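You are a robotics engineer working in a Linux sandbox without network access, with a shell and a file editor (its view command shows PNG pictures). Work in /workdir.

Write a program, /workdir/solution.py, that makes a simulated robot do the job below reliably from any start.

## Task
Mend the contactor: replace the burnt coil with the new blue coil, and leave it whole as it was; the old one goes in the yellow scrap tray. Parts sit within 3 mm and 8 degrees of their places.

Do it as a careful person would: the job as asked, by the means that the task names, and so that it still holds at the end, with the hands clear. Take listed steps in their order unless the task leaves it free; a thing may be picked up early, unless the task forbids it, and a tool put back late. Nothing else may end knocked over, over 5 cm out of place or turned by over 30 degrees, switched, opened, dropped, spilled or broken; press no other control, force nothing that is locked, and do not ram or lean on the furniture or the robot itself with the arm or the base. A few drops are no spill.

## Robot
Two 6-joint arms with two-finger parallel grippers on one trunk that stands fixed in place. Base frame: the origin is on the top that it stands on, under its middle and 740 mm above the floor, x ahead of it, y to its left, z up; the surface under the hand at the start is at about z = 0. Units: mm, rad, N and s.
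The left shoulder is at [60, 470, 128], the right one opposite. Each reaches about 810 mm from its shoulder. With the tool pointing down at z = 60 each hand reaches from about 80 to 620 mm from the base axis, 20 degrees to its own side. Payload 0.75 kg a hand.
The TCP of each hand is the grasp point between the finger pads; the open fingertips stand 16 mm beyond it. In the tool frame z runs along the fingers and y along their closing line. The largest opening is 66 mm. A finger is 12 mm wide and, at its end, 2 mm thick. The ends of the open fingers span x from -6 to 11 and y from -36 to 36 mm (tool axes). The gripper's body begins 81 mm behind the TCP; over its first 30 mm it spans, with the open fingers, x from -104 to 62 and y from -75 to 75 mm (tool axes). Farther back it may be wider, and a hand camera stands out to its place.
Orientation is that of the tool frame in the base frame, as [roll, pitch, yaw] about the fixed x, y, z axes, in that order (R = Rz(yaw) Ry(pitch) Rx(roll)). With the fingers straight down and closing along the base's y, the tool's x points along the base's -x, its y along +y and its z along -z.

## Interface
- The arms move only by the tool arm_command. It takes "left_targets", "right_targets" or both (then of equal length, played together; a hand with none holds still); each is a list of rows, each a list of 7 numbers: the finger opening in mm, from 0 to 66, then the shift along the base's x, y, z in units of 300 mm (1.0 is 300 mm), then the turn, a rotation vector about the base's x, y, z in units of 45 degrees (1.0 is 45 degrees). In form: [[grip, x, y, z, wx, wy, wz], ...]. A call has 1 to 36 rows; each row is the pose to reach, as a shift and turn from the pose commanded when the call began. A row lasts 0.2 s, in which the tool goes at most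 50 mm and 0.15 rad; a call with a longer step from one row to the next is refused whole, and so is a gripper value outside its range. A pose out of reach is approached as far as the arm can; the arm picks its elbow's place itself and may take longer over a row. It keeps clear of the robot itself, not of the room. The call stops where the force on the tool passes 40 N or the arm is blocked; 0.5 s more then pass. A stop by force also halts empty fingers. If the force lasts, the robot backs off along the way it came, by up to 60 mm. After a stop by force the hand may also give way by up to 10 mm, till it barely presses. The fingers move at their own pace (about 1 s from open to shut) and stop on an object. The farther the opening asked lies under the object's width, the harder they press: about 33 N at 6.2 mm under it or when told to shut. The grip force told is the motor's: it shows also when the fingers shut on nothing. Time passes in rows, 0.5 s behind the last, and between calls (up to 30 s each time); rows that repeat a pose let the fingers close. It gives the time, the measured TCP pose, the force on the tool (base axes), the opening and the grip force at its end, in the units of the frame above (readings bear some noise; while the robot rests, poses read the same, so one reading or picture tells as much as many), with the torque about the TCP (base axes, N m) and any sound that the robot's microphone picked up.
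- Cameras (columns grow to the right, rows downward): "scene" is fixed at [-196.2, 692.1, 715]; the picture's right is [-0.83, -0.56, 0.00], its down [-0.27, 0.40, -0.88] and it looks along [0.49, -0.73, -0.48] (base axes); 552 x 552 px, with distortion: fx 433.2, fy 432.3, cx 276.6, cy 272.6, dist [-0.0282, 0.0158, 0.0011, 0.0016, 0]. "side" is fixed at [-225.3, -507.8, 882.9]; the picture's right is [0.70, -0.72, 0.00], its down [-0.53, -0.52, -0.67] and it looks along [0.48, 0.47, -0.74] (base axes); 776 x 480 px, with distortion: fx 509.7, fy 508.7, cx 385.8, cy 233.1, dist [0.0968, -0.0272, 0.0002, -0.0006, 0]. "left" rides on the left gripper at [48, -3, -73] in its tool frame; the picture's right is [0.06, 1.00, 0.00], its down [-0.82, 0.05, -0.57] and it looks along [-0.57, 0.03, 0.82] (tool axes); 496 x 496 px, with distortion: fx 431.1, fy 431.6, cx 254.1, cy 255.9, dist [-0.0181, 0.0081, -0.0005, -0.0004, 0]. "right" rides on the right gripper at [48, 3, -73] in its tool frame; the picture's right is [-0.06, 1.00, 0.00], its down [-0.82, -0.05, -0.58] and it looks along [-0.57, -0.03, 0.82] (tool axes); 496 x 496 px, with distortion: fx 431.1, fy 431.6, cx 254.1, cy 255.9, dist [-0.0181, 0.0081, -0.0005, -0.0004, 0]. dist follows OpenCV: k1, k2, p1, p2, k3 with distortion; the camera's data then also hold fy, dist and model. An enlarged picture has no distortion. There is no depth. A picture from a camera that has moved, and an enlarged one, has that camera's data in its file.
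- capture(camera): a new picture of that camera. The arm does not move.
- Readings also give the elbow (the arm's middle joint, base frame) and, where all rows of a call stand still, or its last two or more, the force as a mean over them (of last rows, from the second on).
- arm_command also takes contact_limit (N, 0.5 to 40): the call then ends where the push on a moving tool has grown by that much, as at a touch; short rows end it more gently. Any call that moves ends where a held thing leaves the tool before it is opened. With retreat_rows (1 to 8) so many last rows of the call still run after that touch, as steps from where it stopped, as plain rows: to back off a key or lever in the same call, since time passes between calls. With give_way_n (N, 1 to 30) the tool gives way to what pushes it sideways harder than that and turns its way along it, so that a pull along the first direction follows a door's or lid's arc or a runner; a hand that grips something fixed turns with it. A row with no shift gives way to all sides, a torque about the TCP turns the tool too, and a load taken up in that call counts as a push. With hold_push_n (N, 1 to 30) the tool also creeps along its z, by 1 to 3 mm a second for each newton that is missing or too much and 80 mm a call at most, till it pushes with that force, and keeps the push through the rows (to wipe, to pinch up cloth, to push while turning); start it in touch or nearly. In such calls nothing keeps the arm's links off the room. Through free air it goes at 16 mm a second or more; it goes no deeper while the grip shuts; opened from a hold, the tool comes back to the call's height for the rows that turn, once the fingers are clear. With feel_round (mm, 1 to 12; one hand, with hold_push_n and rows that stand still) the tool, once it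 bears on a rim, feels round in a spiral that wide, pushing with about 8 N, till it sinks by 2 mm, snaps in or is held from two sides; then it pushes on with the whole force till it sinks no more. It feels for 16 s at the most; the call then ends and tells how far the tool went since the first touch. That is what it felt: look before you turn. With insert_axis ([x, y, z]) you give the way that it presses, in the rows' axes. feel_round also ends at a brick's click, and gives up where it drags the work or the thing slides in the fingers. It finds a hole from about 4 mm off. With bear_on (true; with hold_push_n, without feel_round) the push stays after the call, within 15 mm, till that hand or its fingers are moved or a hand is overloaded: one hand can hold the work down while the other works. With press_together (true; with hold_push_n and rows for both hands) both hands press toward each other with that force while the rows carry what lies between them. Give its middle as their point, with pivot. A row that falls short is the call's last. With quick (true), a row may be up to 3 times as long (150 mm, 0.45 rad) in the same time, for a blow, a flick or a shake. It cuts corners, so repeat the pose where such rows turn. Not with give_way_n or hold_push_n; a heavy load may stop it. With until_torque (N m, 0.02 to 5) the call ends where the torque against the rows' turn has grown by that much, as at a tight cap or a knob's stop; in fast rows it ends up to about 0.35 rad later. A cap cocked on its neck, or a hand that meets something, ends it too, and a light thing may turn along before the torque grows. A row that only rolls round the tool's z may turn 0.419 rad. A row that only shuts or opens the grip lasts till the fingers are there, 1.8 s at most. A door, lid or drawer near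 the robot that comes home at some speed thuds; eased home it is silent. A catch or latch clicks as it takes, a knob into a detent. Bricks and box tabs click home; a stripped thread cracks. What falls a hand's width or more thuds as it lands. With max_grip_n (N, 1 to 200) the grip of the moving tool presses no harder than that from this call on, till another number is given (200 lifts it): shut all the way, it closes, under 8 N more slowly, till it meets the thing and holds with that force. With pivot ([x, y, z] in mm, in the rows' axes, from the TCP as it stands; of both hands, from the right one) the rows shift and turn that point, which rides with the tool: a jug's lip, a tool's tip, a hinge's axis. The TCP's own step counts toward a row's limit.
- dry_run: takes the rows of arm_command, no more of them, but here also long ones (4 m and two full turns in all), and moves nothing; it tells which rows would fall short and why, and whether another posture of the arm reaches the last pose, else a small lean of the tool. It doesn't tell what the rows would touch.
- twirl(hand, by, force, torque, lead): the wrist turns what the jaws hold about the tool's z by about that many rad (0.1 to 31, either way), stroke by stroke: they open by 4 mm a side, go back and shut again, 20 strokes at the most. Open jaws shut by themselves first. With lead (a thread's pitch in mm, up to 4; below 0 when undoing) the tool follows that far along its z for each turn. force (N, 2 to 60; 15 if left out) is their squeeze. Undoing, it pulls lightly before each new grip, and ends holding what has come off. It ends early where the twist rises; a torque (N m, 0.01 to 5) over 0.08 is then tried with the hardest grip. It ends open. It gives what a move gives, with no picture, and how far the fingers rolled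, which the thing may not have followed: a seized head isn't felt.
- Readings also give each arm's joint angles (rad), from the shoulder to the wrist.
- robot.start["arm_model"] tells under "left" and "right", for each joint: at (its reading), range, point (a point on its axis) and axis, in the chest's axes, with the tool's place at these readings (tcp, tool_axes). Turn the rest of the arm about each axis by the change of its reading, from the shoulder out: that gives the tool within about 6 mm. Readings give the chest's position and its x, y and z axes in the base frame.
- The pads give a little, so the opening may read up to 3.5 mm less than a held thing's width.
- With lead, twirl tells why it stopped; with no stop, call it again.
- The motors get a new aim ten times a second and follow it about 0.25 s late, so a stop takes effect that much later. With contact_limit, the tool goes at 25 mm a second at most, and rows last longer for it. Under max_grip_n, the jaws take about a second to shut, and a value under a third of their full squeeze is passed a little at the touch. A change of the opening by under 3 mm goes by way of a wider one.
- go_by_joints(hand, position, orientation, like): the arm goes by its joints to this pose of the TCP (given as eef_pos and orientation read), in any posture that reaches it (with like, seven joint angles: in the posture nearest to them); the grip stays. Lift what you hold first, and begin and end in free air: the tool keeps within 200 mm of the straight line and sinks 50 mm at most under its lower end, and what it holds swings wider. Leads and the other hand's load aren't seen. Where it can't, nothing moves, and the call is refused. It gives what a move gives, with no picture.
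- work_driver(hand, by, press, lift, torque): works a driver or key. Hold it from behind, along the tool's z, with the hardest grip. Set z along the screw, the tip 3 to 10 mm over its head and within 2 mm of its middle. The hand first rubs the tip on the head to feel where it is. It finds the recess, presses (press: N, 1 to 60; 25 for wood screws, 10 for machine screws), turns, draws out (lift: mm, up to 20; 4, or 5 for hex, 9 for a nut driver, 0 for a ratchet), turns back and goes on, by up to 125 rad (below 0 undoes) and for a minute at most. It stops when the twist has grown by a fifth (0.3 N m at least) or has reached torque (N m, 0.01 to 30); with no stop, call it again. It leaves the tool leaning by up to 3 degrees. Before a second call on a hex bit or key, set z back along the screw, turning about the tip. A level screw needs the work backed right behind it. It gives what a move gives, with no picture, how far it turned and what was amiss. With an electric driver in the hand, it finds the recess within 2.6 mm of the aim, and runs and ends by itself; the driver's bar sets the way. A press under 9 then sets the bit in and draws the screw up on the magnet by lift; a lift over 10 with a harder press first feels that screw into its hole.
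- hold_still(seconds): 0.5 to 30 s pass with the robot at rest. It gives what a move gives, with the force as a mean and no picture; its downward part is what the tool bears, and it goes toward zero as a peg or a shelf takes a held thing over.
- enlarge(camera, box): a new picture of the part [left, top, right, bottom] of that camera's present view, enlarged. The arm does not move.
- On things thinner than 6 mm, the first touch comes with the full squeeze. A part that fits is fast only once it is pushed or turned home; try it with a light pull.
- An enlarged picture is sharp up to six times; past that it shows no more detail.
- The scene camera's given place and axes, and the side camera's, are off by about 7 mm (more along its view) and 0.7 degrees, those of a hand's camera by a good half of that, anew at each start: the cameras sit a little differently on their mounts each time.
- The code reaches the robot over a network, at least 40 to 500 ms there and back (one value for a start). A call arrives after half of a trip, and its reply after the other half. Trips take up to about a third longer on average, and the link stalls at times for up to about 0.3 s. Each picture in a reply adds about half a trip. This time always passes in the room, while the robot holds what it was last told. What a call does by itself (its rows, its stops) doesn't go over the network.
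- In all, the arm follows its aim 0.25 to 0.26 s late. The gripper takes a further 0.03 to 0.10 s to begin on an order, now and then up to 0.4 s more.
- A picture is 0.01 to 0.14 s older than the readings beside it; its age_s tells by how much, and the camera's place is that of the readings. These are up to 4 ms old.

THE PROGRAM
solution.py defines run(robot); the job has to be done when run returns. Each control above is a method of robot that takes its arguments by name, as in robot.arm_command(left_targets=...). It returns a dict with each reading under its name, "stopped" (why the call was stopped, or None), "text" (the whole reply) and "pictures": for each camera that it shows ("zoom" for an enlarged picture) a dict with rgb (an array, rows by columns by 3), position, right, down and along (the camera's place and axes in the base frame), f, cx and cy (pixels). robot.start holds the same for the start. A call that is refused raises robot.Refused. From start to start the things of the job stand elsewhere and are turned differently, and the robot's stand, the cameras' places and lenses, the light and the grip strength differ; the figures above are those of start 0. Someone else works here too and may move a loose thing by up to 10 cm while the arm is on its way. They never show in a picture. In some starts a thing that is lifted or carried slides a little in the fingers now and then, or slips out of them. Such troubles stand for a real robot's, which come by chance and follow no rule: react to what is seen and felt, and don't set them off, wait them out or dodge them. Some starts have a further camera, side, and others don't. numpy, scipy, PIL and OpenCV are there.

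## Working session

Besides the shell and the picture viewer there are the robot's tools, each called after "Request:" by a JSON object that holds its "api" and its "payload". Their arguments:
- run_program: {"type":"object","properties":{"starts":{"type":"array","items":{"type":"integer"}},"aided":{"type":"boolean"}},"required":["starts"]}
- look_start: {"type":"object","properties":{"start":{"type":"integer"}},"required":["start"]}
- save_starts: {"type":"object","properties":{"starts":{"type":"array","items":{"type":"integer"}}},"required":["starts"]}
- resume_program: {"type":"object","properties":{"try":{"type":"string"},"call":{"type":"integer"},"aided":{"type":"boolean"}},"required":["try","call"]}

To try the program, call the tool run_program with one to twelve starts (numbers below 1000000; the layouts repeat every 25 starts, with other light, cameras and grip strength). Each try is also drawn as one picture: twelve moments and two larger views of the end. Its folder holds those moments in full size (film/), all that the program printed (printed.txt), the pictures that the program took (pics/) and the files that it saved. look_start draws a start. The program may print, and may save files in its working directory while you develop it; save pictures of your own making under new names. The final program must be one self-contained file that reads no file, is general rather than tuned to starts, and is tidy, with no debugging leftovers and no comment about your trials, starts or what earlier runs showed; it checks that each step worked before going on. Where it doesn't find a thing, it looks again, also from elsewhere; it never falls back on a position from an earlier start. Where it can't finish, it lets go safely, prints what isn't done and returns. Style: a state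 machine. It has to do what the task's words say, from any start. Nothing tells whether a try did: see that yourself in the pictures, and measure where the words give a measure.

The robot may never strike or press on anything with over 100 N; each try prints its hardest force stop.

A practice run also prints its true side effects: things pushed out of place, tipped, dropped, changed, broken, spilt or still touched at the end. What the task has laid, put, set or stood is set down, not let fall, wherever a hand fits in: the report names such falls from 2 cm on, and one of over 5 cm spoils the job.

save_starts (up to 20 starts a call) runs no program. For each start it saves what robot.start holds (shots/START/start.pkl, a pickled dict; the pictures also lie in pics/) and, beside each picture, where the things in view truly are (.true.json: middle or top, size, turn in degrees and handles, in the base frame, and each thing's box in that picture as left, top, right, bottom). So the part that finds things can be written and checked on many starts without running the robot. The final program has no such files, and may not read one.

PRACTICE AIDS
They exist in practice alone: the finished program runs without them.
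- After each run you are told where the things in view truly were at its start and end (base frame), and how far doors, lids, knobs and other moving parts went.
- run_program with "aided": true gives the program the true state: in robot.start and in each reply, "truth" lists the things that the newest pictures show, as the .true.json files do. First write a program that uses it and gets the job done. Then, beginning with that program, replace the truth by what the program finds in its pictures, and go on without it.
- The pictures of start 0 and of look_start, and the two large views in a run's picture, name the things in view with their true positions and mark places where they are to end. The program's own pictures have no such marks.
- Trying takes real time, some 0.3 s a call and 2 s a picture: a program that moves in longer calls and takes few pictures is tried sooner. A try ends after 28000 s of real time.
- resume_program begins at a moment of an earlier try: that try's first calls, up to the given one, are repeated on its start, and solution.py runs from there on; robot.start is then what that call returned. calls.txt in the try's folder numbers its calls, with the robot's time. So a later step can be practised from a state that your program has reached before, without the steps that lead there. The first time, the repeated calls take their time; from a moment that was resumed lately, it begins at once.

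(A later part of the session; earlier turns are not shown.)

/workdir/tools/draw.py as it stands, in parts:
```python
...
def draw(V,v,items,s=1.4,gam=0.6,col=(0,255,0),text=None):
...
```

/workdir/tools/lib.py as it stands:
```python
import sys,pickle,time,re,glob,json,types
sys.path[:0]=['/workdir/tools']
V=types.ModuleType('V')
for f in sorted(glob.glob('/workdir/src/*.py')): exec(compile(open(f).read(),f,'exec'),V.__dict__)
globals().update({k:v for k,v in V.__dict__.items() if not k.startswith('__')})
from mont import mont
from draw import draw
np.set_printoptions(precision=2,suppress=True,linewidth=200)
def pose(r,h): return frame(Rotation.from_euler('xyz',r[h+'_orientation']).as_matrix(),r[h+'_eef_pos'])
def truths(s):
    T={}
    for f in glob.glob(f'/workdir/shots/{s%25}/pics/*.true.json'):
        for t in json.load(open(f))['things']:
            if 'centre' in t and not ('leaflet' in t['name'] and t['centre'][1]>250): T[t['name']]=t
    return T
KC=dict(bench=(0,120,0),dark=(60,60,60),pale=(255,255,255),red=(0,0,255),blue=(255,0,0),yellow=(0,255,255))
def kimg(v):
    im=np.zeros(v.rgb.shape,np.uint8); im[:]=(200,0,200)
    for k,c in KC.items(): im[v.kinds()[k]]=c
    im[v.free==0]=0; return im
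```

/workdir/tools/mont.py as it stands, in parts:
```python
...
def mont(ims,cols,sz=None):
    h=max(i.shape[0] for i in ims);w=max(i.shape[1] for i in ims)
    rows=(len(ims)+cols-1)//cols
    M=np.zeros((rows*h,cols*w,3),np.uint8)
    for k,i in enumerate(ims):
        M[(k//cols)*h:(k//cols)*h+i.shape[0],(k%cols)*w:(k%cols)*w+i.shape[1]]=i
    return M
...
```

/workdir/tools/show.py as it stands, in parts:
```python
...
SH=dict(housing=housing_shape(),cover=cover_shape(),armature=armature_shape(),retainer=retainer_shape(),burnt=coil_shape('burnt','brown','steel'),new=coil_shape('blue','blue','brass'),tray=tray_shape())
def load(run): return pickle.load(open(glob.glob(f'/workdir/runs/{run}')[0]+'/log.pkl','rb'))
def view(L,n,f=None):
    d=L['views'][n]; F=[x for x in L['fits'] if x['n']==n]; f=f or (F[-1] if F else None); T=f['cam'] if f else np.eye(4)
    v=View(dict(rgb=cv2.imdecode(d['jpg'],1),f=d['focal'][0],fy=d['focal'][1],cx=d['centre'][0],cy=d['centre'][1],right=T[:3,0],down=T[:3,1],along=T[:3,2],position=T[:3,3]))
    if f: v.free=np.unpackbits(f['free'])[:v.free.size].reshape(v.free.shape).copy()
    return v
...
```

```bash
cd /workdir/tools && python - <<'E'
from show import *
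ims=[]
for run,lst in (('028_start75',[(56,'burnt'),(72,'burnt')]),('028_start76',[(59,'burnt'),(73,'burnt')]),('028_start80',[(31,'armature'),(34,'armature')])):
    L=load(run)
    for n,name in lst:
        F=[x for x in L['fits'] if x['n']==n and x['name']==name]; f=max(F,key=lambda x:(x['sup']-.6)*x['count']) if F else None; v=view(L,n,f)
        ims.append(draw(V,v,[(SH[name],f['pose'])] if f else [],0.8,0.75,text=f"{run[-2:]} {n} "+(f"{f['sup']:.2f}/{f['count']}" if f else '')))
cv2.imwrite('/workdir/view/a.png',mont(ims,3))
E
awk '$1>=515 && $1<=527 || $1>=675 && $1<=707' ../runs/028_start76/trace.txt | grep -v "housing\|TRUE [^b]" | cut -c1-120
```

```text
 520.7  r #218 cmd n2 g66 (401.5 -154.1 89.4 y8.5 t13.0) o66.1 F [ 2.7  3.4 -0.3]   
 523.0  r #219 cmd n7 g66 (407.5 -154.9 61.1 y8.6 t13.5) o66.1 F [0.3 0.5 1.4] cont=20  
 523.8  r #220 cmd n1 g66 (408.1 -155.2 56.1 y8.7 t12.9) o66.1 F [-2.4 -3.   0.2]   
 523.8    v57 burnt 0.95/142 (420.8 -151.2 -0.3 y-80.8 t2.5) d 1.4 0.8 m1
 526.4  r #222 cmd n6 g66 (413.9 -149.6 38.9 y9.0 t13.8) o65.5 F [-3.4 -3.2 14.9] cont=20  
 526.4 !! Setback('the fingers do not get to the burnt coil')
 526.4 == RECOVER burnt coil
 678.8  r #248 cmd n2 g66 (421.3 -178.7 95.7 y8.2 t25.5) o65.9 F [ 4.4  2.6 -0.5]   
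 680.5  r #249 cmd n8 g66 (417.3 -173.5 86.7 y8.4 t25.6) o65.9 F [ 0.1 -1.1  1.5] cont=20  
 681.6  r #250 cmd n3 g66 (414.2 -172.9 78.4 y8.1 t25.7) o65.9 F [-0.2 -0.3  1.2]   
 682.4  r #251 cmd n2 g66 (413.2 -171.4 74.4 y8.0 t25.6) o65.9 F [0.3 0.8 2.2]   
 682.4    v66 burnt 0.89/173 (419.4 -151.3 -0.9 y-80.7 t0.4) d 0.2 0.7 m0
 683.8  r #253 cmd n3 g66 (411.5 -171.7 69.5 y8.0 t25.2) o65.9 F [-0.7 -0.4  1.5] cont=20  
 684.6  r #254 cmd n1 g66 (409.3 -169.6 68.3 y8.1 t25.1) o65.9 F [-0.2 -0.4  0.9]   
 685.5  r #255 cmd n1 g66 (409.8 -169.5 67.1 y8.0 t25.1) o65.9 F [ 0.3 -1.   1.1]   
 685.5    v67 burnt 0.87/160 (419.3 -151.3 -1.1 y-80.7 t0.6) d 0.2 0.2 m0
 686.8  r #257 cmd n2 g66 (409.3 -169.5 64.9 y8.5 t24.8) o65.9 F [-1.8 -1.1  1.2] cont=20  
 687.6  r #258 cmd n1 g66 (409.6 -169.2 65.0 y8.5 t24.9) o65.9 F [-0.7 -1.5  0.9]   
 688.4  r #259 cmd n1 g66 (409.6 -169.3 64.2 y8.5 t24.9) o65.9 F [-1.5 -0.3  1.4]   
 688.4    v68 burnt 0.87/160 (419.3 -151.5 -1.1 y-80.8 t0.4) d 0.2 0.2 m0
 689.6  r #261 cmd n1 g66 (409.6 -169.0 64.2 y8.5 t24.9) o65.9 F [-0.7 -0.7  0.9] cont=20  
 690.4  r #262 cmd n1 g66 (409.6 -169.0 64.1 y8.5 t24.9) o65.9 F [-2.2 -1.1  0.8]   
 691.2  r #263 cmd n1 g66 (408.7 -167.4 63.5 y8.6 t24.9) o65.9 F [-1.1 -1.4  1.5]   
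 691.2    v69 burnt 0.86/160 (419.3 -151.3 -0.8 y-80.7 t0.5) d 0.3 0.2 m0
 693.4  r #265 cmd n8 g66 (408.3 -162.8 51.1 y8.6 t24.7) o65.9 F [-3.1 -1.6  1.2] cont=20  
 694.2  r #266 cmd n2 g66 (409.4 -160.9 46.5 y8.5 t24.6) o65.9 F [-3.  -1.7  1.4]   
 695.0  r #267 cmd n2 g66 (409.9 -159.1 43.4 y8.5 t24.6) o65.9 F [-3.4 -2.4  1.7]   
 695.0    v70 burnt 0.87/173 (419.2 -151.4 -0.6 y-80.7 t0.3) d 0.3 0.3 m0
 696.7  r #269 cmd n3 g66 (410.6 -155.6 39.9 y8.6 t24.6) o65.9 F [-3.  -1.5  1.1] cont=20  
 697.5  r #270 cmd n1 g66 (411.1 -154.8 37.9 y8.6 t24.6) o65.9 F [-3.2 -2.3  1.4]   
 698.3  r #271 cmd n1 g66 (411.7 -154.2 36.7 y8.6 t24.6) o65.9 F [-3.4 -2.8  1.4]   
 698.3    v71 burnt 0.94/173 (419.1 -151.3 -0.7 y-80.7 t0.3) d 0.2 0.2 m0
 699.9  r #273 cmd n2 g66 (413.4 -153.3 37.0 y8.4 t25.0) o65.9 F [-1.5 -1.6  1.8] cont=20  
 700.7  r #274 cmd n1 g66 (413.4 -153.2 36.1 y8.4 t25.0) o65.9 F [-2.6 -2.2  1.6]   
 701.5  r #275 cmd n1 g66 (413.5 -152.7 35.6 y8.4 t25.0) o65.9 F [-1.7 -1.3  0.7]   
 701.5    v72 burnt 0.95/174 (418.9 -151.3 -0.7 y-80.6 t0.6) d 0.2 0.4 m0
 703.2  r #277 cmd n2 g66 (412.4 -153.3 33.5 y8.4 t24.2) o65.9 F [-3.5 -2.5  0.3] cont=20  
 704.0  r #278 cmd n1 g66 (412.5 -153.2 33.5 y8.4 t24.2) o65.9 F [-3.  -2.3 -1. ]   
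 704.9  r #279 cmd n1 g66 (412.6 -153.1 33.6 y8.4 t24.2) o65.9 F [-3.5 -2.   0.3]   
 704.9    v73 burnt 0.94/174 (419.2 -151.4 -0.7 y-80.5 t0.7) d 0.3 0.1 m0
 706.9  r #281 cmd n2 g0 (413.5 -153.0 33.6 y8.3 t24.2) o17.4 F [-2.9 -1.1  1.3]   
 706.9 !! Setback('the fingers did not get the burnt coil')
 706.9 == RECOVER burnt coil
```

View /workdir/view/a.png

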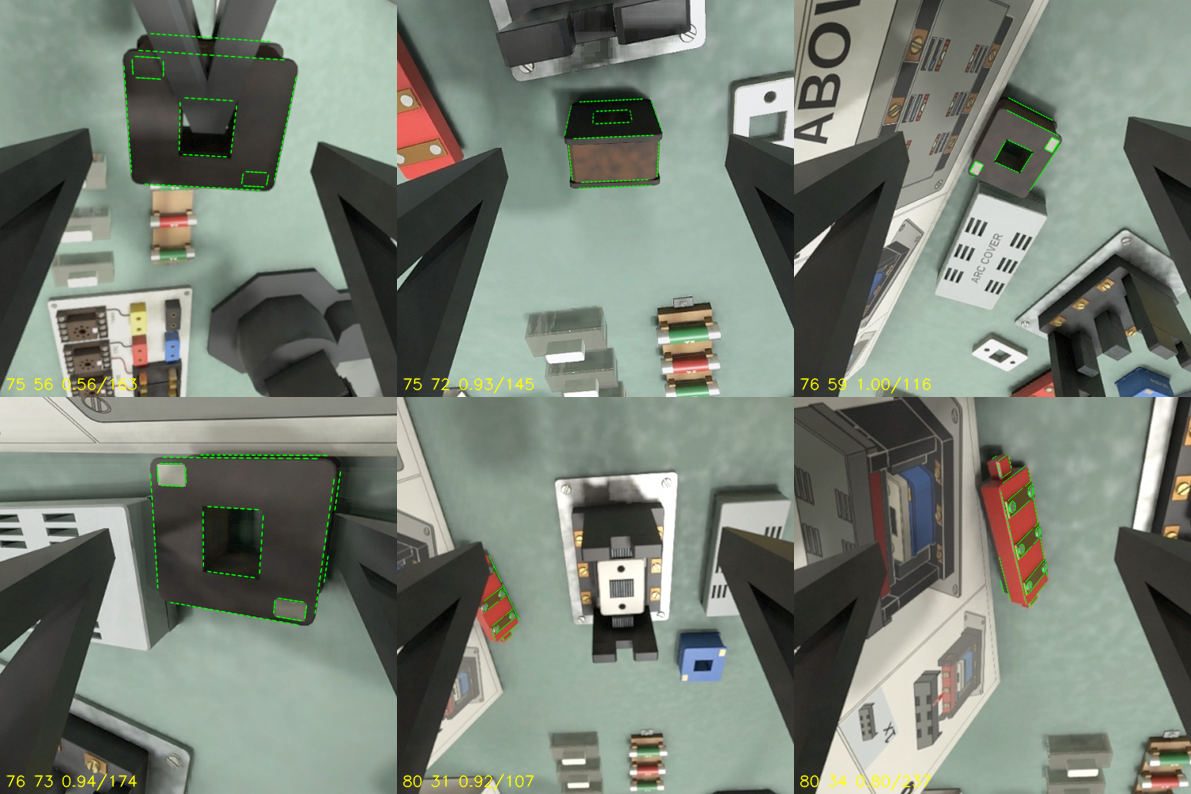

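```bash
cd /workdir && wc -l src/*.py && cat src/a_geom.py src/b_shapes.py
```

```text
  104 src/a_geom.py
  209 src/b_shapes.py
  383 src/c_vision.py
  249 src/d_arm.py
  178 src/e_room.py
  703 src/f_job.py
 1826 total
import contextlib
import functools
import itertools
import math
from enum import Enum, auto

import cv2
import numpy as np
from scipy.spatial.transform import Rotation

DEG = math.pi / 180
UP = np.array([0.0, 0.0, 1.0])


# ---------------------------------------------------------------- geometry (mm, rad)

def frame(rot=np.eye(3), pos=(0, 0, 0)):
    pose = np.eye(4)
    pose[:3, :3], pose[:3, 3] = rot, pos
    return pose


def turn(vector):
    return Rotation.from_rotvec(vector).as_matrix()


def level(x=0.0, y=0.0, z=0.0, yaw=0.0):
    return frame(turn([0, 0, yaw]), (x, y, z))


def inv(pose):
    return frame(pose[:3, :3].T, -pose[:3, :3].T @ pose[:3, 3])


def apply(pose, points):
    return np.asarray(points, float) @ pose[:3, :3].T + pose[:3, 3]


def nudge(pose, step):
    """The pose shifted by step[:3] and turned about its own origin by step[3:]."""
    step = np.asarray(step, float)
    return frame(turn(step[3:]) @ pose[:3, :3], pose[:3, 3] + step[:3])


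def gap(start, end):
    """The step that nudges start into end."""
    rot = Rotation.from_matrix(end[:3, :3] @ start[:3, :3].T)
    return np.r_[end[:3, 3] - start[:3, 3], rot.as_rotvec()]


def miss(pose, target):
    """How far apart two poses are, as felt some 40 mm from their origin."""
    step = gap(pose, target)
    return max(norm(step[:3]), 40 * norm(step[3:]))


def raised(pose, height):
    return nudge(pose, [0, 0, height, 0, 0, 0])


def backed(tool, length):
    return tool @ frame(pos=(0, 0, -length))


def yaw_of(pose):
    return math.atan2(pose[1, 0], pose[0, 0])


def on_level(pose, height):
    return level(*pose[:2, 3], height, yaw_of(pose))


def tilt_of(pose):
    return math.acos(np.clip(pose[2, 2], -1, 1))


def wrap(angle, period=2 * math.pi):
    return (angle + period / 2) % period - period / 2


def norm(vector):
    return float(np.linalg.norm(vector))


def unit(vectors):
    return vectors / (np.linalg.norm(vectors, axis=-1, keepdims=True) + 1e-12)


def box_corners(size):
    return np.array(list(itertools.product((-0.5, 0.5), (-0.5, 0.5), (0, 1)))) * size


def lever(arm):
    """Maps a step about some point to the step of a point that lies `arm` from it."""
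    matrix = np.eye(6)
    matrix[:3, 3:] = np.cross(np.eye(3), arm).T
    return matrix


def spread(shift, angle, axes=np.eye(3)):
    """Covariance of a pose from its deviations along and about the given axes."""
    both = np.kron(np.eye(2), axes)
    return both @ np.diag(np.r_[np.ones(3) * shift, np.ones(3) * angle] ** 2) @ both.T


# ---------------------------------------------------------------- shapes of the things

# Log brightness, log(red / green) and log(blue / green) of each material.
MATERIALS = {
    'bench': (4.8, -0.16, -0.12), 'steel': (4.9, 0.0, 0.0), 'black': (3.7, 0.0, 0.0),
    'core': (4.4, 0.0, 0.0), 'brass': (4.8, 0.3, -0.7), 'red': (4.3, 0.9, 0.0),
    'white': (5.3, 0.0, -0.08), 'grey': (4.8, 0.0, 0.0), 'blue': (4.5, -0.55, 0.6),
    'burnt': (3.6, 0.05, 0.0), 'brown': (4.1, 0.3, -0.22), 'yellow': (4.8, 0.2, -1.3),
    'shade': (3.6, 0.0, 0.0), 'any': (np.nan, np.nan, np.nan),
}
SIDE_SHADING = 0.35
FINGERTIP = 16.0


class Shape:
    """A rigid thing: boxes that hide what is behind them, and points along its edges."""

    def __init__(self):
        self.boxes = np.zeros((0, 6))
        self.colours = np.zeros((0, 3))
        self.discs = np.zeros(0, bool)
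        self.points = np.zeros((0, 3))
        self.tangents = np.zeros((0, 3))
        self.level_only = self.steep_only = slice(0)    # points that make good edges in some attitudes only

    def _edge(self, points, tangents):
        self.points = np.vstack([self.points, points])
        self.tangents = np.vstack([self.tangents, np.broadcast_to(tangents, points.shape)])

    def _solid(self, material, x, y, half_x, half_y, low, high, disc=False):
        self.boxes = np.vstack([self.boxes, [x - half_x, y - half_y, low, x + half_x, y + half_y, high]])
        self.colours = np.vstack([self.colours, MATERIALS[material]])
        self.discs = np.r_[self.discs, disc]

    def line(self, start, end, trim=1.0, pitch=2.5):
        start, end = np.array(start, float), np.array(end, float)
        length = norm(end - start)
        count = max(0, round((length - 2 * trim) / pitch))
        along = trim + (np.arange(count) + 0.5) / count * (length - 2 * trim)
        self._edge(start + along[:, None] * unit(end - start), unit(end - start))

    def box(self, material, x, y, half_x, half_y, low, high, edges='top', trim=1.0, pitch=2.5):
        self._solid(material, x, y, half_x, half_y, low, high)
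        corners = [(x + i * half_x, y + j * half_y) for i, j in ((1, 1), (-1, 1), (-1, -1), (1, -1))]
        for here, there in zip(corners, corners[1:] + corners[:1]):
            if 'top' in edges:
                self.line((*here, high), (*there, high), trim, pitch)
            if 'foot' in edges:
                self.line((*here, low), (*there, low), trim, pitch)
            if 'upright' in edges:
                self.line((*here, low), (*here, high), 1.0, pitch)

    def disc(self, material, x, y, radius, low, high):
        self._solid(material, x, y, radius, radius, low, high, True)
        angle = np.arange(10) * math.pi / 5
        cos, sin, zero = np.cos(angle), np.sin(angle), np.zeros(10)
        self._edge(np.c_[x + radius * cos, y + radius * sin, zero + high], np.c_[-sin, cos, zero])

    def joined(self, other, height):
        both = Shape()
        both.boxes = np.vstack([self.boxes, other.boxes + [0, 0, height] * 2])
        both.colours = np.vstack([self.colours, other.colours])
        both.discs = np.r_[self.discs, other.discs]
        both.points = np.vstack([self.points, other.points + [0, 0, height]])
        both.tangents = np.vstack([self.tangents, other.tangents])
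        return both

    def marked(self, pose):
        """The mask of the points that show as edges at this pose."""
        mask = np.ones(len(self.points), bool)
        mask[self.steep_only if abs(pose[2, 2]) > 0.7 else self.level_only] = False
        return mask

    def distance(self, pose, points):
        """How far the nearest of the points is from the shape; below 0 inside it."""
        local = apply(inv(pose), points)[:, None]
        return np.maximum(self.boxes[:, :3] - local, local - self.boxes[:, 3:]).max(2).min()

    def cast(self, pose, origin, rays):
        """How far along each ray the shape is met, and its colour there."""
        boxes = np.float32(self.boxes - np.tile(apply(inv(pose), origin), 2)).T[:, :, None]
        rays = np.ascontiguousarray((rays @ pose[:3, :3]).T, np.float32)[:, None]
        rays[abs(rays) < 1e-9] = 1e-9
        one, two = boxes[:3] / rays, boxes[3:] / rays
        entries = np.minimum(one, two)
        near, far = entries.max(0), np.maximum(one, two).min(0)
        met = (near <= far) & (near > 0)
        discs = boxes[:, self.discs]
        off = near[self.discs] * rays[:2] - (discs[:2] + discs[3:5]) / 2
        met[self.discs] &= np.hypot(*off) < (discs[3] - discs[0]) / 2
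        near = np.where(met, near, np.inf)
        first, each = near.argmin(0), np.arange(near.shape[1])
        colours = self.colours[first]
        colours[:, 0] -= SIDE_SHADING * (1 - abs(pose[2, entries[:, first, each].argmax(0)]))
        return near[first, each], colours


# Each shape has its origin in the middle of its foot, x along its length and z up.

def housing_shape():
    shape = Shape()
    shape.box('steel', 0, 0, 74.9, 49.8, 0, 3.7, 'top', 5, 4)
    shape.box('black', 0, 0, 51.6, 37.6, 3.7, 20, 'top foot', 3, 4)
    for x, half in ((-34.2, 5.2), (0, 8.3), (34.2, 5.2)):
        shape.box('black', x, 0, half, 8.8, 20, 54.8, '')
        shape.box('core', x, 0, half, 8.8, 54.8, 55)
    for end in (-1, 1):
        shape.box('black', end * 47.25, 0, 4.55, 26.7, 20, 69.2, 'upright', pitch=4)
        for side in (-1, 1):
            shape.line((end * 47.25 + side * 4.55, -6.8, 69.2), (end * 47.25 + side * 4.55, 6.8, 69.2))
            shape.box('black', end * 47.25, side * 16.75, 4.55, 9.95, 69.2, 85.2, 'upright top')
            shape.disc('any', end * 67, side * 41, 4.3, 3.7, 4.9)
        for x in (-30, 0, 30):
            shape.box('brass', x, end * 32.7, 7, 4.8, 20, 20.8, pitch=2)
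    return shape


def cover_shape():
    shape = Shape()
    shape.box('grey', 0, 0, 55.8, 26.7, 8.2, 24, 'top foot upright', 3)
    for side in (-1, 1):
        shape.box('grey', side * 54.4, 0, 1.4, 26.7, 0, 8.2, 'foot upright')
    shape.level_only = slice(len(shape.points), None)
    for x, y, side in itertools.product((-27, 0, 27), (13.1, 18.1, 23.1), (-1, 1)):
        shape.box('shade', x, side * y, 7.2, 1.4, 8.18, 24.02, 'top foot', 0.5, 3)
    return shape


def armature_shape():
    shape = Shape()
    shape.box('red', 0, 0, 41.2, 16.1, 9.7, 22.2, 'top foot', 3)
    shape.box('black', 0, 0, 40.4, 9.2, 0.2, 9.7, '')
    shape.box('core', 0, 0, 40.4, 9.2, 0, 0.2, 'foot')
    for end in (-1, 1):
        shape.box('red', end * 45.85, 0, 4.65, 6.1, 9.7, 17, 'top foot')
    for x in (-27, 0, 27):
        shape.box('brass', x, 0, 4.8, 14.9, 22.2, 23.6)
        for side in (-1, 1):
            shape.disc('steel', x, side * 11, 2.9, 23.6, 24)
    return shape


def retainer_shape():
    shape = Shape()
    shape.box('white', 0, 0, 25.9, 17.9, 0, 9, 'top foot', 4, 2)
    shape.box('any', 0, 0, 8.7, 9.7, -0.02, 9.02, 'top foot', pitch=2)
    for end in (-1, 1):
        shape.disc('any', end * 18, 0, 2.8, 8.9, 9.02)
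    return shape


def coil_shape(bobbin, winding, pads):
    shape = Shape()
    shape.box(bobbin, 0, 0, 24.9, 22, 23.5, 26, 'top', 4, 2)
    shape.box(bobbin, 0, 0, 24.9, 22, 0, 2.5, 'foot', 4, 2)
    shape.box('any', 0, 0, 8.6, 9.5, -0.02, 26.02, 'top foot', pitch=2)
    for end in (-1, 1):
        shape.box(pads, end * 18, -end * 17.5, 4.4, 2.9, 26, 26.2, trim=0.7, pitch=1.5)
    shape.steep_only = slice(len(shape.points), None)
    shape.box(winding, 0, 0, 23.5, 20.5, 2.5, 23.5, 'top foot upright', 4, 2)
    return shape


def bench_shape():
    shape = Shape()
    shape.box('bench', 0, 0, 2000, 2000, -500, -2, '')
    return shape


def tray_shape():
    shape = Shape()
    shape.box('yellow', 0, 0, 64.8, 54.8, 0, 4, 'foot', 12, 2)
    for side in (-1, 1):
        shape.box('yellow', side * 63.3, 0, 1.5, 54.8, 4, 30, '')
        shape.box('yellow', 0, side * 53.3, 64.8, 1.5, 4, 30, '')
        shape.line((side * 64.8, -55, 30), (side * 64.8, 55, 30), 12, 1.5)
        shape.line((-65, side * 54.8, 30), (65, side * 54.8, 30), 12, 1.5)
    return shape


@functools.cache
def gripper_shape(opening):
    """The room that fingers, body and camera take up, in the tool frame."""
    shape = Shape()
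    for side, back in itertools.product((-1, 1), range(0, 96, 6)):
        thick, end = 2 + 0.45 * (back + 3), FINGERTIP - back
        shape.box('black', 4 - 0.09 * back, side * (opening + thick) / 2, 5.5 + 0.275 * back, thick / 2,
                  end - 6, end, trim=0, pitch=max(2, back / 4))
    for x, half_x, half_y, end in ((0, 30, 75, -81), (-21, 83, 25, -81), (52, 15, 20, -55)):
        shape.box('black', x, 0, half_x, half_y, -130, end, trim=0, pitch=10)
    return shape


def finger_outlines(opening):
    """For each finger, in the tool frame: the edge that the hand's camera sees, from outer to inner."""
    outline = np.array([(15, 15.5, -15), (9.3, 0.1, 16), (-0.9, 0, 15.8), (-25, 6.7, -50)])
    return [(outline + [0, opening / 2, 0]) * [1, side, 1] for side in (-1, 1)]


def finger_shape(opening):
    shape = Shape()
    one, other = finger_outlines(opening)
    for outline in (one[::-1], other):
        for start, end in zip(outline, outline[1:]):
            shape.line(start, end, 0.6, 1)
    return shape
```

```bash
cd /workdir && cat src/c_vision.py
```

```text
# ---------------------------------------------------------------- fitting shapes to pictures

CELL = 2.5
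MAP = np.dstack(np.meshgrid(np.arange(0, 560, CELL), np.arange(-520, 340, CELL), indexing='ij'))


class View:
    """An undistorted picture, its camera's pose and the things known to be in the way."""

    def __init__(self, picture):
        self.focal = np.array([picture['f'], picture.get('fy', picture['f'])])
        self.centre = np.array([picture['cx'], picture['cy']])
        rgb = picture['rgb']
        self.size = np.array(rgb.shape[1::-1])
        if 'dist' in picture:
            lens = np.array([[self.focal[0], 0, self.centre[0]], [0, self.focal[1], self.centre[1]], [0, 0, 1]])
            maps = cv2.initUndistortRectifyMap(lens, np.array(picture['dist'], float), None, lens,
                                               rgb.shape[1::-1], cv2.CV_32FC1)
            rgb = cv2.remap(rgb, *maps, cv2.INTER_CUBIC, borderMode=cv2.BORDER_REPLICATE)
        self.rgb = rgb
        left, _, right = np.linalg.svd(np.array([picture['right'], picture['down'], picture['along']]).T)
        self.pose = frame(left @ right, picture['position'])
        log = np.log(cv2.GaussianBlur(rgb.astype(np.float32), (0, 0), 0.7) + 12)
        self.colour = np.dstack([log.mean(2), log[..., 0] - log[..., 1], log[..., 2] - log[..., 1]])
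        self.free = np.zeros(rgb.shape[:2], np.uint8)
        self.free[3:-3, 3:-3] = 1
        self._slopes = self._kinds = None

    @property
    def eye(self):
        return self.pose[:3, 3]

    def depth(self, points):
        return (np.asarray(points, float) - self.eye) @ self.pose[:3, 2]

    def project(self, points):
        local = apply(inv(self.pose), points)
        return local[..., :2] / np.maximum(local[..., 2:], 1e-3) * self.focal + self.centre

    def rays(self, pixels):
        flat = (np.asarray(pixels, float) - self.centre) / self.focal
        return np.concatenate([flat, np.ones_like(flat[..., :1])], -1) @ self.pose[:3, :3].T

    def on_plane(self, pixels, height):
        rays = self.rays(pixels)
        return self.eye + rays * (height - self.eye[2]) / rays[..., 2:]

    def sample(self, image, pixels, outside=0):
        pixels = np.atleast_2d(pixels).astype(np.float32)
        grid = pixels if pixels.ndim == 3 else pixels[:, None]
        values = cv2.remap(image, grid[..., 0], grid[..., 1], cv2.INTER_LINEAR, borderValue=outside)
        return values if pixels.ndim == 3 else values[:, 0]

    def shows(self, pixels):
        return self.sample(self.free, pixels) > 0

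    def swung(self, pose, start, end):
        """The pose, swung about the camera so that what showed at one pixel shows at another."""
        old, new = unit(self.rays([start, end]))
        return frame(turn(np.cross(old, new)), self.eye) @ frame(pos=-self.eye) @ pose

    def hide_fingers(self, tool, opening):
        for outline in finger_outlines(opening):
            outer, tip, heel, inner = self.project(apply(tool, outline))
            far = [tip + 900 * unit(outer - tip), heel + 900 * unit(inner - heel)]
            corners = np.int32([far[0], tip, heel, far[1]])
            cv2.fillPoly(self.free, [corners], 0)
            cv2.polylines(self.free, [corners], True, 0, 7)

    def covered(self, pose, size):
        """The mask of the pixels that a box covers."""
        corners = self.project(apply(pose, box_corners(size)))
        outline = cv2.convexHull(np.int32(np.clip(corners, -3000, 3000)))
        return cv2.fillPoly(np.zeros_like(self.free), [outline], 1)

    def hide_box(self, pose, size):
        self.free[cv2.dilate(self.covered(pose, size), np.ones((5, 5))) > 0] = 0

    def overlap(self, kind, pose, size):
        """How well a box covers just the pixels of this kind, from 0 to 1."""
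        expected, found = (self.free * mask > 0 for mask in (self.covered(pose, size), self.kinds()[kind]))
        return (expected & found).sum() / max((expected | found).sum(), 1)

    def share(self, kind, pose, size):
        """The share of this kind among the pixels that a box covers."""
        expected = self.free * self.covered(pose, size) > 0
        return (expected & self.kinds()[kind]).sum() / max(expected.sum(), 1)

    def from_above(self, image, height):
        """An image of this view laid on the bench map at some height, and where it is in sight."""
        points = np.dstack([MAP, np.full(MAP.shape[:2], float(height))])
        pixels = self.project(points)
        return self.sample(image.astype(np.float32), pixels), self.shows(pixels) & (self.depth(points) > 20)

    def kinds(self):
        """Masks of the kinds of surface, told apart by their colour against that of the bench."""
        if self._kinds is None:
            colour = cv2.GaussianBlur(self.colour, (0, 0), 1.0)
            laid, seen = self.from_above(colour, 0)
            greens = laid[seen & (abs(laid[..., 1] + 0.2) < 0.15) & (abs(laid[..., 2] + 0.14) < 0.16)]
            bench = np.median(greens, 0) if len(greens) > 200 else MATERIALS['bench']
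            light, red, blue = np.moveaxis(colour - bench, 2, 0)
            green = (abs(red + 0.03) < 0.09) & (abs(blue) < 0.13) & (light > -1)
            neutral = ~green & (abs(red - 0.17) < 0.17) & (abs(blue - 0.08) < 0.22)
            self._kinds = {'bench': green, 'pale': neutral & (light > -0.6),
                           'dark': ~green & (light < -0.45) & (blue < 0.35),
                           'red': (red > 0.45) & (blue > -0.3), 'blue': (blue > 0.35) & (red < 0),
                           'yellow': (blue < -0.21) & (red > 0.16)}
        return self._kinds

    def slopes(self):
        """Colour gradients at half size, and where they count."""
        if self._slopes is None:
            half = cv2.GaussianBlur(self.colour, (0, 0), 1.2)[::2, ::2]
            self._slopes = [cv2.Sobel(half, cv2.CV_32F, *order, scale=0.3) for order in ((1, 0), (0, 1))]
        return self._slopes, self.free[::2, ::2]


def thinned(pixels, cell):
    """Indices that leave one of the pixels in each cell of a grid."""
    return np.sort(np.unique(np.round(pixels / cell) @ (1, 4096), return_index=True)[1])


class Edges:
    """The edge points of a shape that face a camera, with the contrast expected across each."""

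    def __init__(self, view, shape, pose, others=(), most=900):
        points = apply(pose, shape.points)
        pixels = view.project(points)
        keep = (view.depth(points) > 12) & (abs(pixels - view.size / 2) < view.size / 2 + 60).all(1)
        index = np.flatnonzero(keep & shape.marked(pose))
        scene = [item for item in ((shape, pose), *others) if len(item[0].boxes)]
        rays = points[index] - view.eye
        reach = self._meet(scene, view.eye, rays)[0]
        index = index[(1 - reach) * np.linalg.norm(rays, axis=1) < 0.5]
        index = index[thinned(pixels[index], 3)]
        index = index[np.unique(np.linspace(0, len(index) - 1, min(most, len(index))).astype(int))]
        self.index, self.points, self.tangents = index, shape.points[index], shape.tangents[index]
        pixels, normals = self.place(view, pose)
        (_, ahead), (_, behind) = (self._meet(scene, view.eye, view.rays(pixels + side * normals))
                                   for side in (1.5, -1.5))
        step = np.nan_to_num(ahead - behind) if len(shape.boxes) else np.tile([1.0, 0, 0], (len(index), 1))
        self.sign = np.sign(step[:, 0]) * (abs(step[:, 0]) > 0.6)
        hue = np.linalg.norm(step[:, 1:], axis=1)
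        self.hue = unit(step[:, 1:]) * (hue > 0.12)[:, None]
        self.vivid = hue > 0.45
        self.weight = np.where((self.sign != 0) | (hue > 0.12), 1.0, 0.5)

    @staticmethod
    def _meet(scene, eye, rays):
        reach, colours = np.full(len(rays), np.inf), np.tile(MATERIALS['bench'], (len(rays), 1))
        for shape, pose in scene:
            near, colour = shape.cast(pose, eye, rays)
            colours = np.where((near < reach)[:, None], colour, colours)
            reach = np.minimum(near, reach)
        return reach, colours

    def place(self, view, pose):
        pixels = view.project(apply(pose, self.points))
        along = unit(view.project(apply(pose, self.points + 0.1 * self.tangents)) - pixels)
        return pixels, np.c_[-along[:, 1], along[:, 0]]

    def response(self, step):
        """How strongly colour steps (points x ... x 3) agree with each point's expected contrast."""
        def each(values):
            return values.reshape((-1,) + (1,) * (step.ndim - 2)).astype(np.float32)
        sign = each(self.sign)
        light = np.where(sign == 0, abs(step[..., 0]), np.maximum(sign * step[..., 0], 0))
        hue = np.maximum(each(self.hue[:, 0]) * step[..., 1] + each(self.hue[:, 1]) * step[..., 2], 0)
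        return np.where(each(self.vivid) > 0, np.minimum(light, 2 * hue) + hue, light + 2 * hue)


class Fit:
    """A fitted pose, its covariance, and the share of the edges in view that the picture bears out."""

    def __init__(self, pose, cov, support, count):
        self.pose, self.cov, self.support, self.count = pose, cov, support, count
        self.good = support > 0.6 and count >= 40
        self.merit = count * (support - 0.6)


def slide(view, edges, poses, reach, margin=8):
    """Slides each of some nearly equal poses over the picture; gives (score, pose) at the best places."""
    (slope_x, slope_y), free = view.slopes()
    pixels, normals = edges.place(view, poses[0])
    middle, reach = np.round(pixels / 2).astype(int), int(reach / 2)
    span = np.arange(-reach - margin, reach + margin + 1)
    rows = np.clip(middle[:, 1, None] + span, 0, free.shape[0] - 1)[:, :, None]
    cols = np.clip(middle[:, 0, None] + span, 0, free.shape[1] - 1)[:, None, :]
    across, down = slope_x[rows, cols], slope_y[rows, cols]
    nx, ny = normals.T.astype(np.float32)[:, :, None, None, None]
    strength = edges.response(nx * across + ny * down) - 0.7 * abs(ny * across - nx * down)[..., 0]
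    strength = np.maximum(strength, 0)
    maps = np.where(free[rows, cols] > 0, strength / (strength + 0.15), 0.25).astype(np.float32)
    maps = np.array([cv2.dilate(one, np.ones((2, 2))) for one in maps]) * edges.weight[:, None, None]
    windows = np.lib.stride_tricks.sliding_window_view(maps.astype(np.float32), (2 * reach + 1,) * 2, (1, 2))
    found = []
    for pose in poses:
        points = apply(pose, edges.points)
        start = np.clip(np.round(view.project(points) / 2 + 0.5).astype(int) - middle + margin, 0, 2 * margin)
        total = windows[np.arange(len(start)), start[:, 1], start[:, 0]].sum(0) / edges.weight.sum()
        row, col = np.unravel_index(total.argmax(), total.shape)
        centre = view.project(points.mean(0))
        found.append((float(total[row, col]), view.swung(pose, centre, centre + 2 * (np.array([col, row]) - reach))))
    return found


def refine(view, shape, pose, prior, cov, others=(), radii=(6, 4, 3, 2, 2)):
    """Pulls the shape's edges onto the nearest matching edges of the picture."""
    stiffness, support, count = np.linalg.inv(cov), 0.0, 0
    information = stiffness
    for stage, radius in enumerate(radii):
        if stage in (0, 2):
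            edges = Edges(view, shape, pose, others)
        if len(edges.points) < 10:
            break
        pixels, normals = edges.place(view, pose)
        offsets, strength = edge_offsets(view, edges, pixels, normals, radius)
        seen = view.shows(pixels) * edges.weight
        points = apply(pose, edges.points)
        local = apply(inv(view.pose), points)
        pull = normals * view.focal / local[:, 2:]
        pull = np.c_[pull, -(pull * local[:, :2]).sum(1) / local[:, 2]] @ view.pose[:3, :3].T
        jacobian = np.c_[pull, np.cross(points - pose[:3, 3], pull)]
        step, noise = np.zeros(6), 0.3 * radius
        for _ in range(4):
            misses = offsets - jacobian @ step
            weights = seen * strength / (1 + (misses / noise) ** 2) / (3 * noise) ** 2
            information = jacobian.T @ (weights[:, None] * jacobian) + stiffness
            step = np.linalg.solve(information, jacobian.T @ (weights * offsets) + stiffness @ gap(pose, prior))
        pose = nudge(pose, step)
        borne = (abs(offsets - jacobian @ step) < 1.2) * np.minimum(2 * strength, 1)
        support, count = float(seen @ borne / max(seen.sum(), 1)), int((seen > 0).sum())
    return Fit(pose, np.linalg.inv(information), support, count)


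def edge_offsets(view, edges, pixels, normals, radius):
    """For each edge point: how far along its normal the likeliest edge lies, and how clear it is."""
    span = np.arange(-radius - 1.5, radius + 1.6, 0.5)
    along = np.c_[normals[:, 1], -normals[:, 0]]
    grid = pixels[:, None] + span[:, None] * normals[:, None]
    profile = sum(view.sample(view.colour, grid + side * along[:, None]) for side in (-1.2, 0, 1.2)) / 3
    strength = edges.response(profile[:, 4:] - profile[:, :-4]) * view.shows(grid)[:, 2:-2]
    before, here, after = strength[:, :-2], strength[:, 1:-1], strength[:, 2:]
    peak = (here > before) & (here >= after) & (here > 0.02)
    offsets = span[3:-3] + 0.25 * (before - after) / np.minimum(before - 2 * here + after, -1e-6) * peak
    clear = peak * here / (here + 0.12)
    rows, best = np.arange(len(pixels)), (clear * np.exp(-(offsets / radius) ** 2)).argmax(1)
    return offsets[rows, best], clear[rows, best]


def locate(view, shape, prior, cov, others=(), tries=60):
    """The best fit of a shape round a pose that is known up to the covariance `cov`."""
    first = refine(view, shape, prior, prior, cov, others)
    if first.support > 0.86 and first.count > 100:
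        return first
    edges = Edges(view, shape, prior, others, most=320)
    if len(edges.points) < 10:
        return first
    centre = edges.place(view, prior)[0].mean(0)
    poses, shifts = [prior], [0.0]
    for step in np.random.default_rng(0).multivariate_normal(np.zeros(6), cov, tries):
        pose = nudge(prior, step)
        moved = edges.place(view, pose)[0].mean(0)
        poses.append(view.swung(pose, moved, centre))
        shifts.append(norm(moved - centre))
    found = slide(view, edges, poses, np.clip(1.3 * max(shifts), 6, 90))
    found.sort(key=lambda item: -item[0])
    fits = [refine(view, shape, pose, prior, cov, others) for _, pose in found[:4]]
    return max(fits + [first], key=lambda fit: fit.support * fit.count)


def outside(points, pose, half):
    """How far points lie outside a level rectangle with these half sizes."""
    return (abs((points[..., :2] - pose[:2, 3]) @ on_level(pose, 0)[:2, :2]) - half).max(-1)


def stencil(half, yaw, rim=0.0):
    """How far each cell of a small map lies outside a turned rectangle in its middle."""
    count = math.ceil((norm(half) + rim) / CELL)
    span = np.arange(-count, count + 1) * CELL
    return outside(np.dstack(np.meshgrid(span, span, indexing='ij')), level(yaw=yaw), half)


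def patches(view, kind, size, height, most=3):
    """Poses at which the view shows a level rectangle of this kind of surface, the likeliest first."""
    laid, seen = view.from_above(view.kinds()[kind], height + size[2])
    laid, seen = laid * seen, seen.astype(np.float32)
    cells, count = np.argwhere(laid > 0.5), int(norm(size[:2]) / 2 / CELL) + 4
    if len(cells) < 20:
        return []
    window = tuple(slice(max(low - count, 0), high + count) for low, high in zip(cells.min(0), cells.max(0)))
    places, yaws, scores = MAP[window], np.arange(0, 180, 10) * DEG, []
    for yaw in yaws:
        beyond, shares = stencil(size[:2] / 2, yaw, 10), []
        for zone in (beyond <= 0, (beyond > 1) & (beyond < 9)):
            found, in_sight = (cv2.filter2D(image[window], -1, np.float32(zone / zone.sum()),
                                            borderType=cv2.BORDER_CONSTANT) for image in (laid, seen))
            shares.append(found / np.maximum(in_sight, 0.6))
        scores.append(shares[0] - shares[1] - 0.4 * (1 - in_sight))
    best, score, found = np.argmax(scores, 0), np.max(scores, 0), []
    while len(found) < most and score.max() > 0.25:
        cell = np.unravel_index(score.argmax(), score.shape)
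        found.append(level(*places[cell], height, yaws[best[cell]]))
        score[np.linalg.norm(places - places[cell], axis=2) < 0.7 * size[0]] = 0
    return found


def spots(view, kind, size, floors, near, most=12):
    """Points round which the view shows much of this kind; `floors` lists (height, mask of the map)."""
    scores, found = [], []
    for height, mask in floors:
        laid, seen = view.from_above(view.kinds()[kind], height + size[2] / 2)
        share = cv2.GaussianBlur(laid * seen, (0, 0), size[1] / 2.5 / CELL) * mask
        scores.append((share > 0.2) * (share + 1 - np.linalg.norm(MAP - near[:2], axis=2) / 200))
    scores = np.array(scores)
    while len(found) < most and scores.max() > 0:
        floor, *cell = np.unravel_index(scores.argmax(), scores.shape)
        found.append(np.r_[MAP[tuple(cell)], floors[floor][0]])
        scores[floor, np.linalg.norm(MAP - found[-1][:2], axis=2) < 30] = 0
    return found


def hide_known(view, solids):
    """Hides the edges that known things account for, so that nothing else is fitted to them."""
    known = np.zeros_like(view.free)
    for shape, pose in solids:
        edges = Edges(view, shape, pose, solids)
        if len(edges.points):
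            pixels, normals = edges.place(view, pose)
            offsets, strength = edge_offsets(view, edges, pixels, normals, 3)
            for pixel in (pixels + offsets[:, None] * normals)[strength > 0.3]:
                cv2.circle(known, np.int32(pixel), 4, 1, -1)
    view.free[known > 0] = 0


def edge_maps(view, kind):
    """At half size, for each of twelve directions: how well each pixel does as an edge of this kind."""
    (slope_x, slope_y), free = view.slopes()
    near, maps = cv2.dilate(np.uint8(view.kinds()[kind]), np.ones((11, 11)))[::2, ::2], []
    for angle in np.arange(12) * 15 * DEG:
        across, along = (abs(math.cos(way) * slope_x + math.sin(way) * slope_y) @ np.float32([1, 2, 2])
                         for way in (angle + math.pi / 2, angle))
        strength = np.maximum(across - 1.5 * along, 0) * free
        maps.append(np.where(free, cv2.dilate(strength / (strength + 0.12), np.ones((3, 3))) * near - 0.4, -0.1))
    return np.float32(maps)


def attitudes(size):
    """Turns that a fallen part may have: on its foot, its top, its side or its end, or leaning."""
    square = [(0, 0, 180), (180, 0, 180), (90, 0, 360), (0, 90, 360)][:3 + (size[0] < 3 * size[2])]
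    angles = [(roll, pitch, yaw) for roll, pitch, span in square for yaw in range(0, span, 6)]
    angles += [(*lean, yaw) for lean in ((28, 0), (56, 0), (115, 0), (152, 0), (0, 24), (0, 50), (0, 156))
               for yaw in range(0, 360, 9)]
    return Rotation.from_euler('xyz', angles, degrees=True).as_matrix()


def tumbles(view, kind, shape, size, points, most=16, reach=20):
    """Rough poses of a shape that may lie any way round over one of the points, the likeliest first."""
    maps = np.pad(edge_maps(view, kind), [(0, 0), (2 * reach,) * 2, (2 * reach,) * 2], constant_values=-0.1)
    windows = np.lib.stride_tricks.sliding_window_view(maps, (2 * reach + 1,) * 2, (1, 2))
    found, chosen = [], []
    for point, rot in itertools.product(points, attitudes(size)):
        centre = view.project(point + UP * size[2] / 2)
        pose = frame(rot, view.on_plane(centre, point[2] + abs(rot[2]) @ size / 2) - rot[:, 2] * size[2] / 2)
        marks = np.flatnonzero(shape.marked(pose))
        marks = marks[::max(len(marks) // 150, 1)]
        placed = apply(pose, shape.points[marks])
        pixels, ahead = view.project([placed, placed + shape.tangents[marks] @ rot.T])
        facing = np.flatnonzero(shape.cast(pose, view.eye, placed - view.eye)[0] > 0.998)
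        facing = facing[thinned(pixels[facing], 7)]
        ways = np.round(np.arctan2(*(ahead - pixels)[facing].T[::-1]) / (15 * DEG)).astype(int) % 12
        cells = np.clip(np.round(pixels[facing] / 2).astype(int) + reach, 0, np.array(windows.shape[2:0:-1]) - 1)
        total = windows[ways, cells[:, 1], cells[:, 0]].sum(0)
        shift = 2 * (np.array(np.unravel_index(total.argmax(), total.shape)[::-1]) - reach)
        found.append((total.max(), pose, centre, centre + shift))
    for _, *slid in sorted(found, key=lambda item: -item[0])[:20 * most]:
        pose = view.swung(*slid)
        if len(chosen) < most and all(miss(pose, other) > 12 for other in chosen):
            chosen.append(pose)
    return chosen
```

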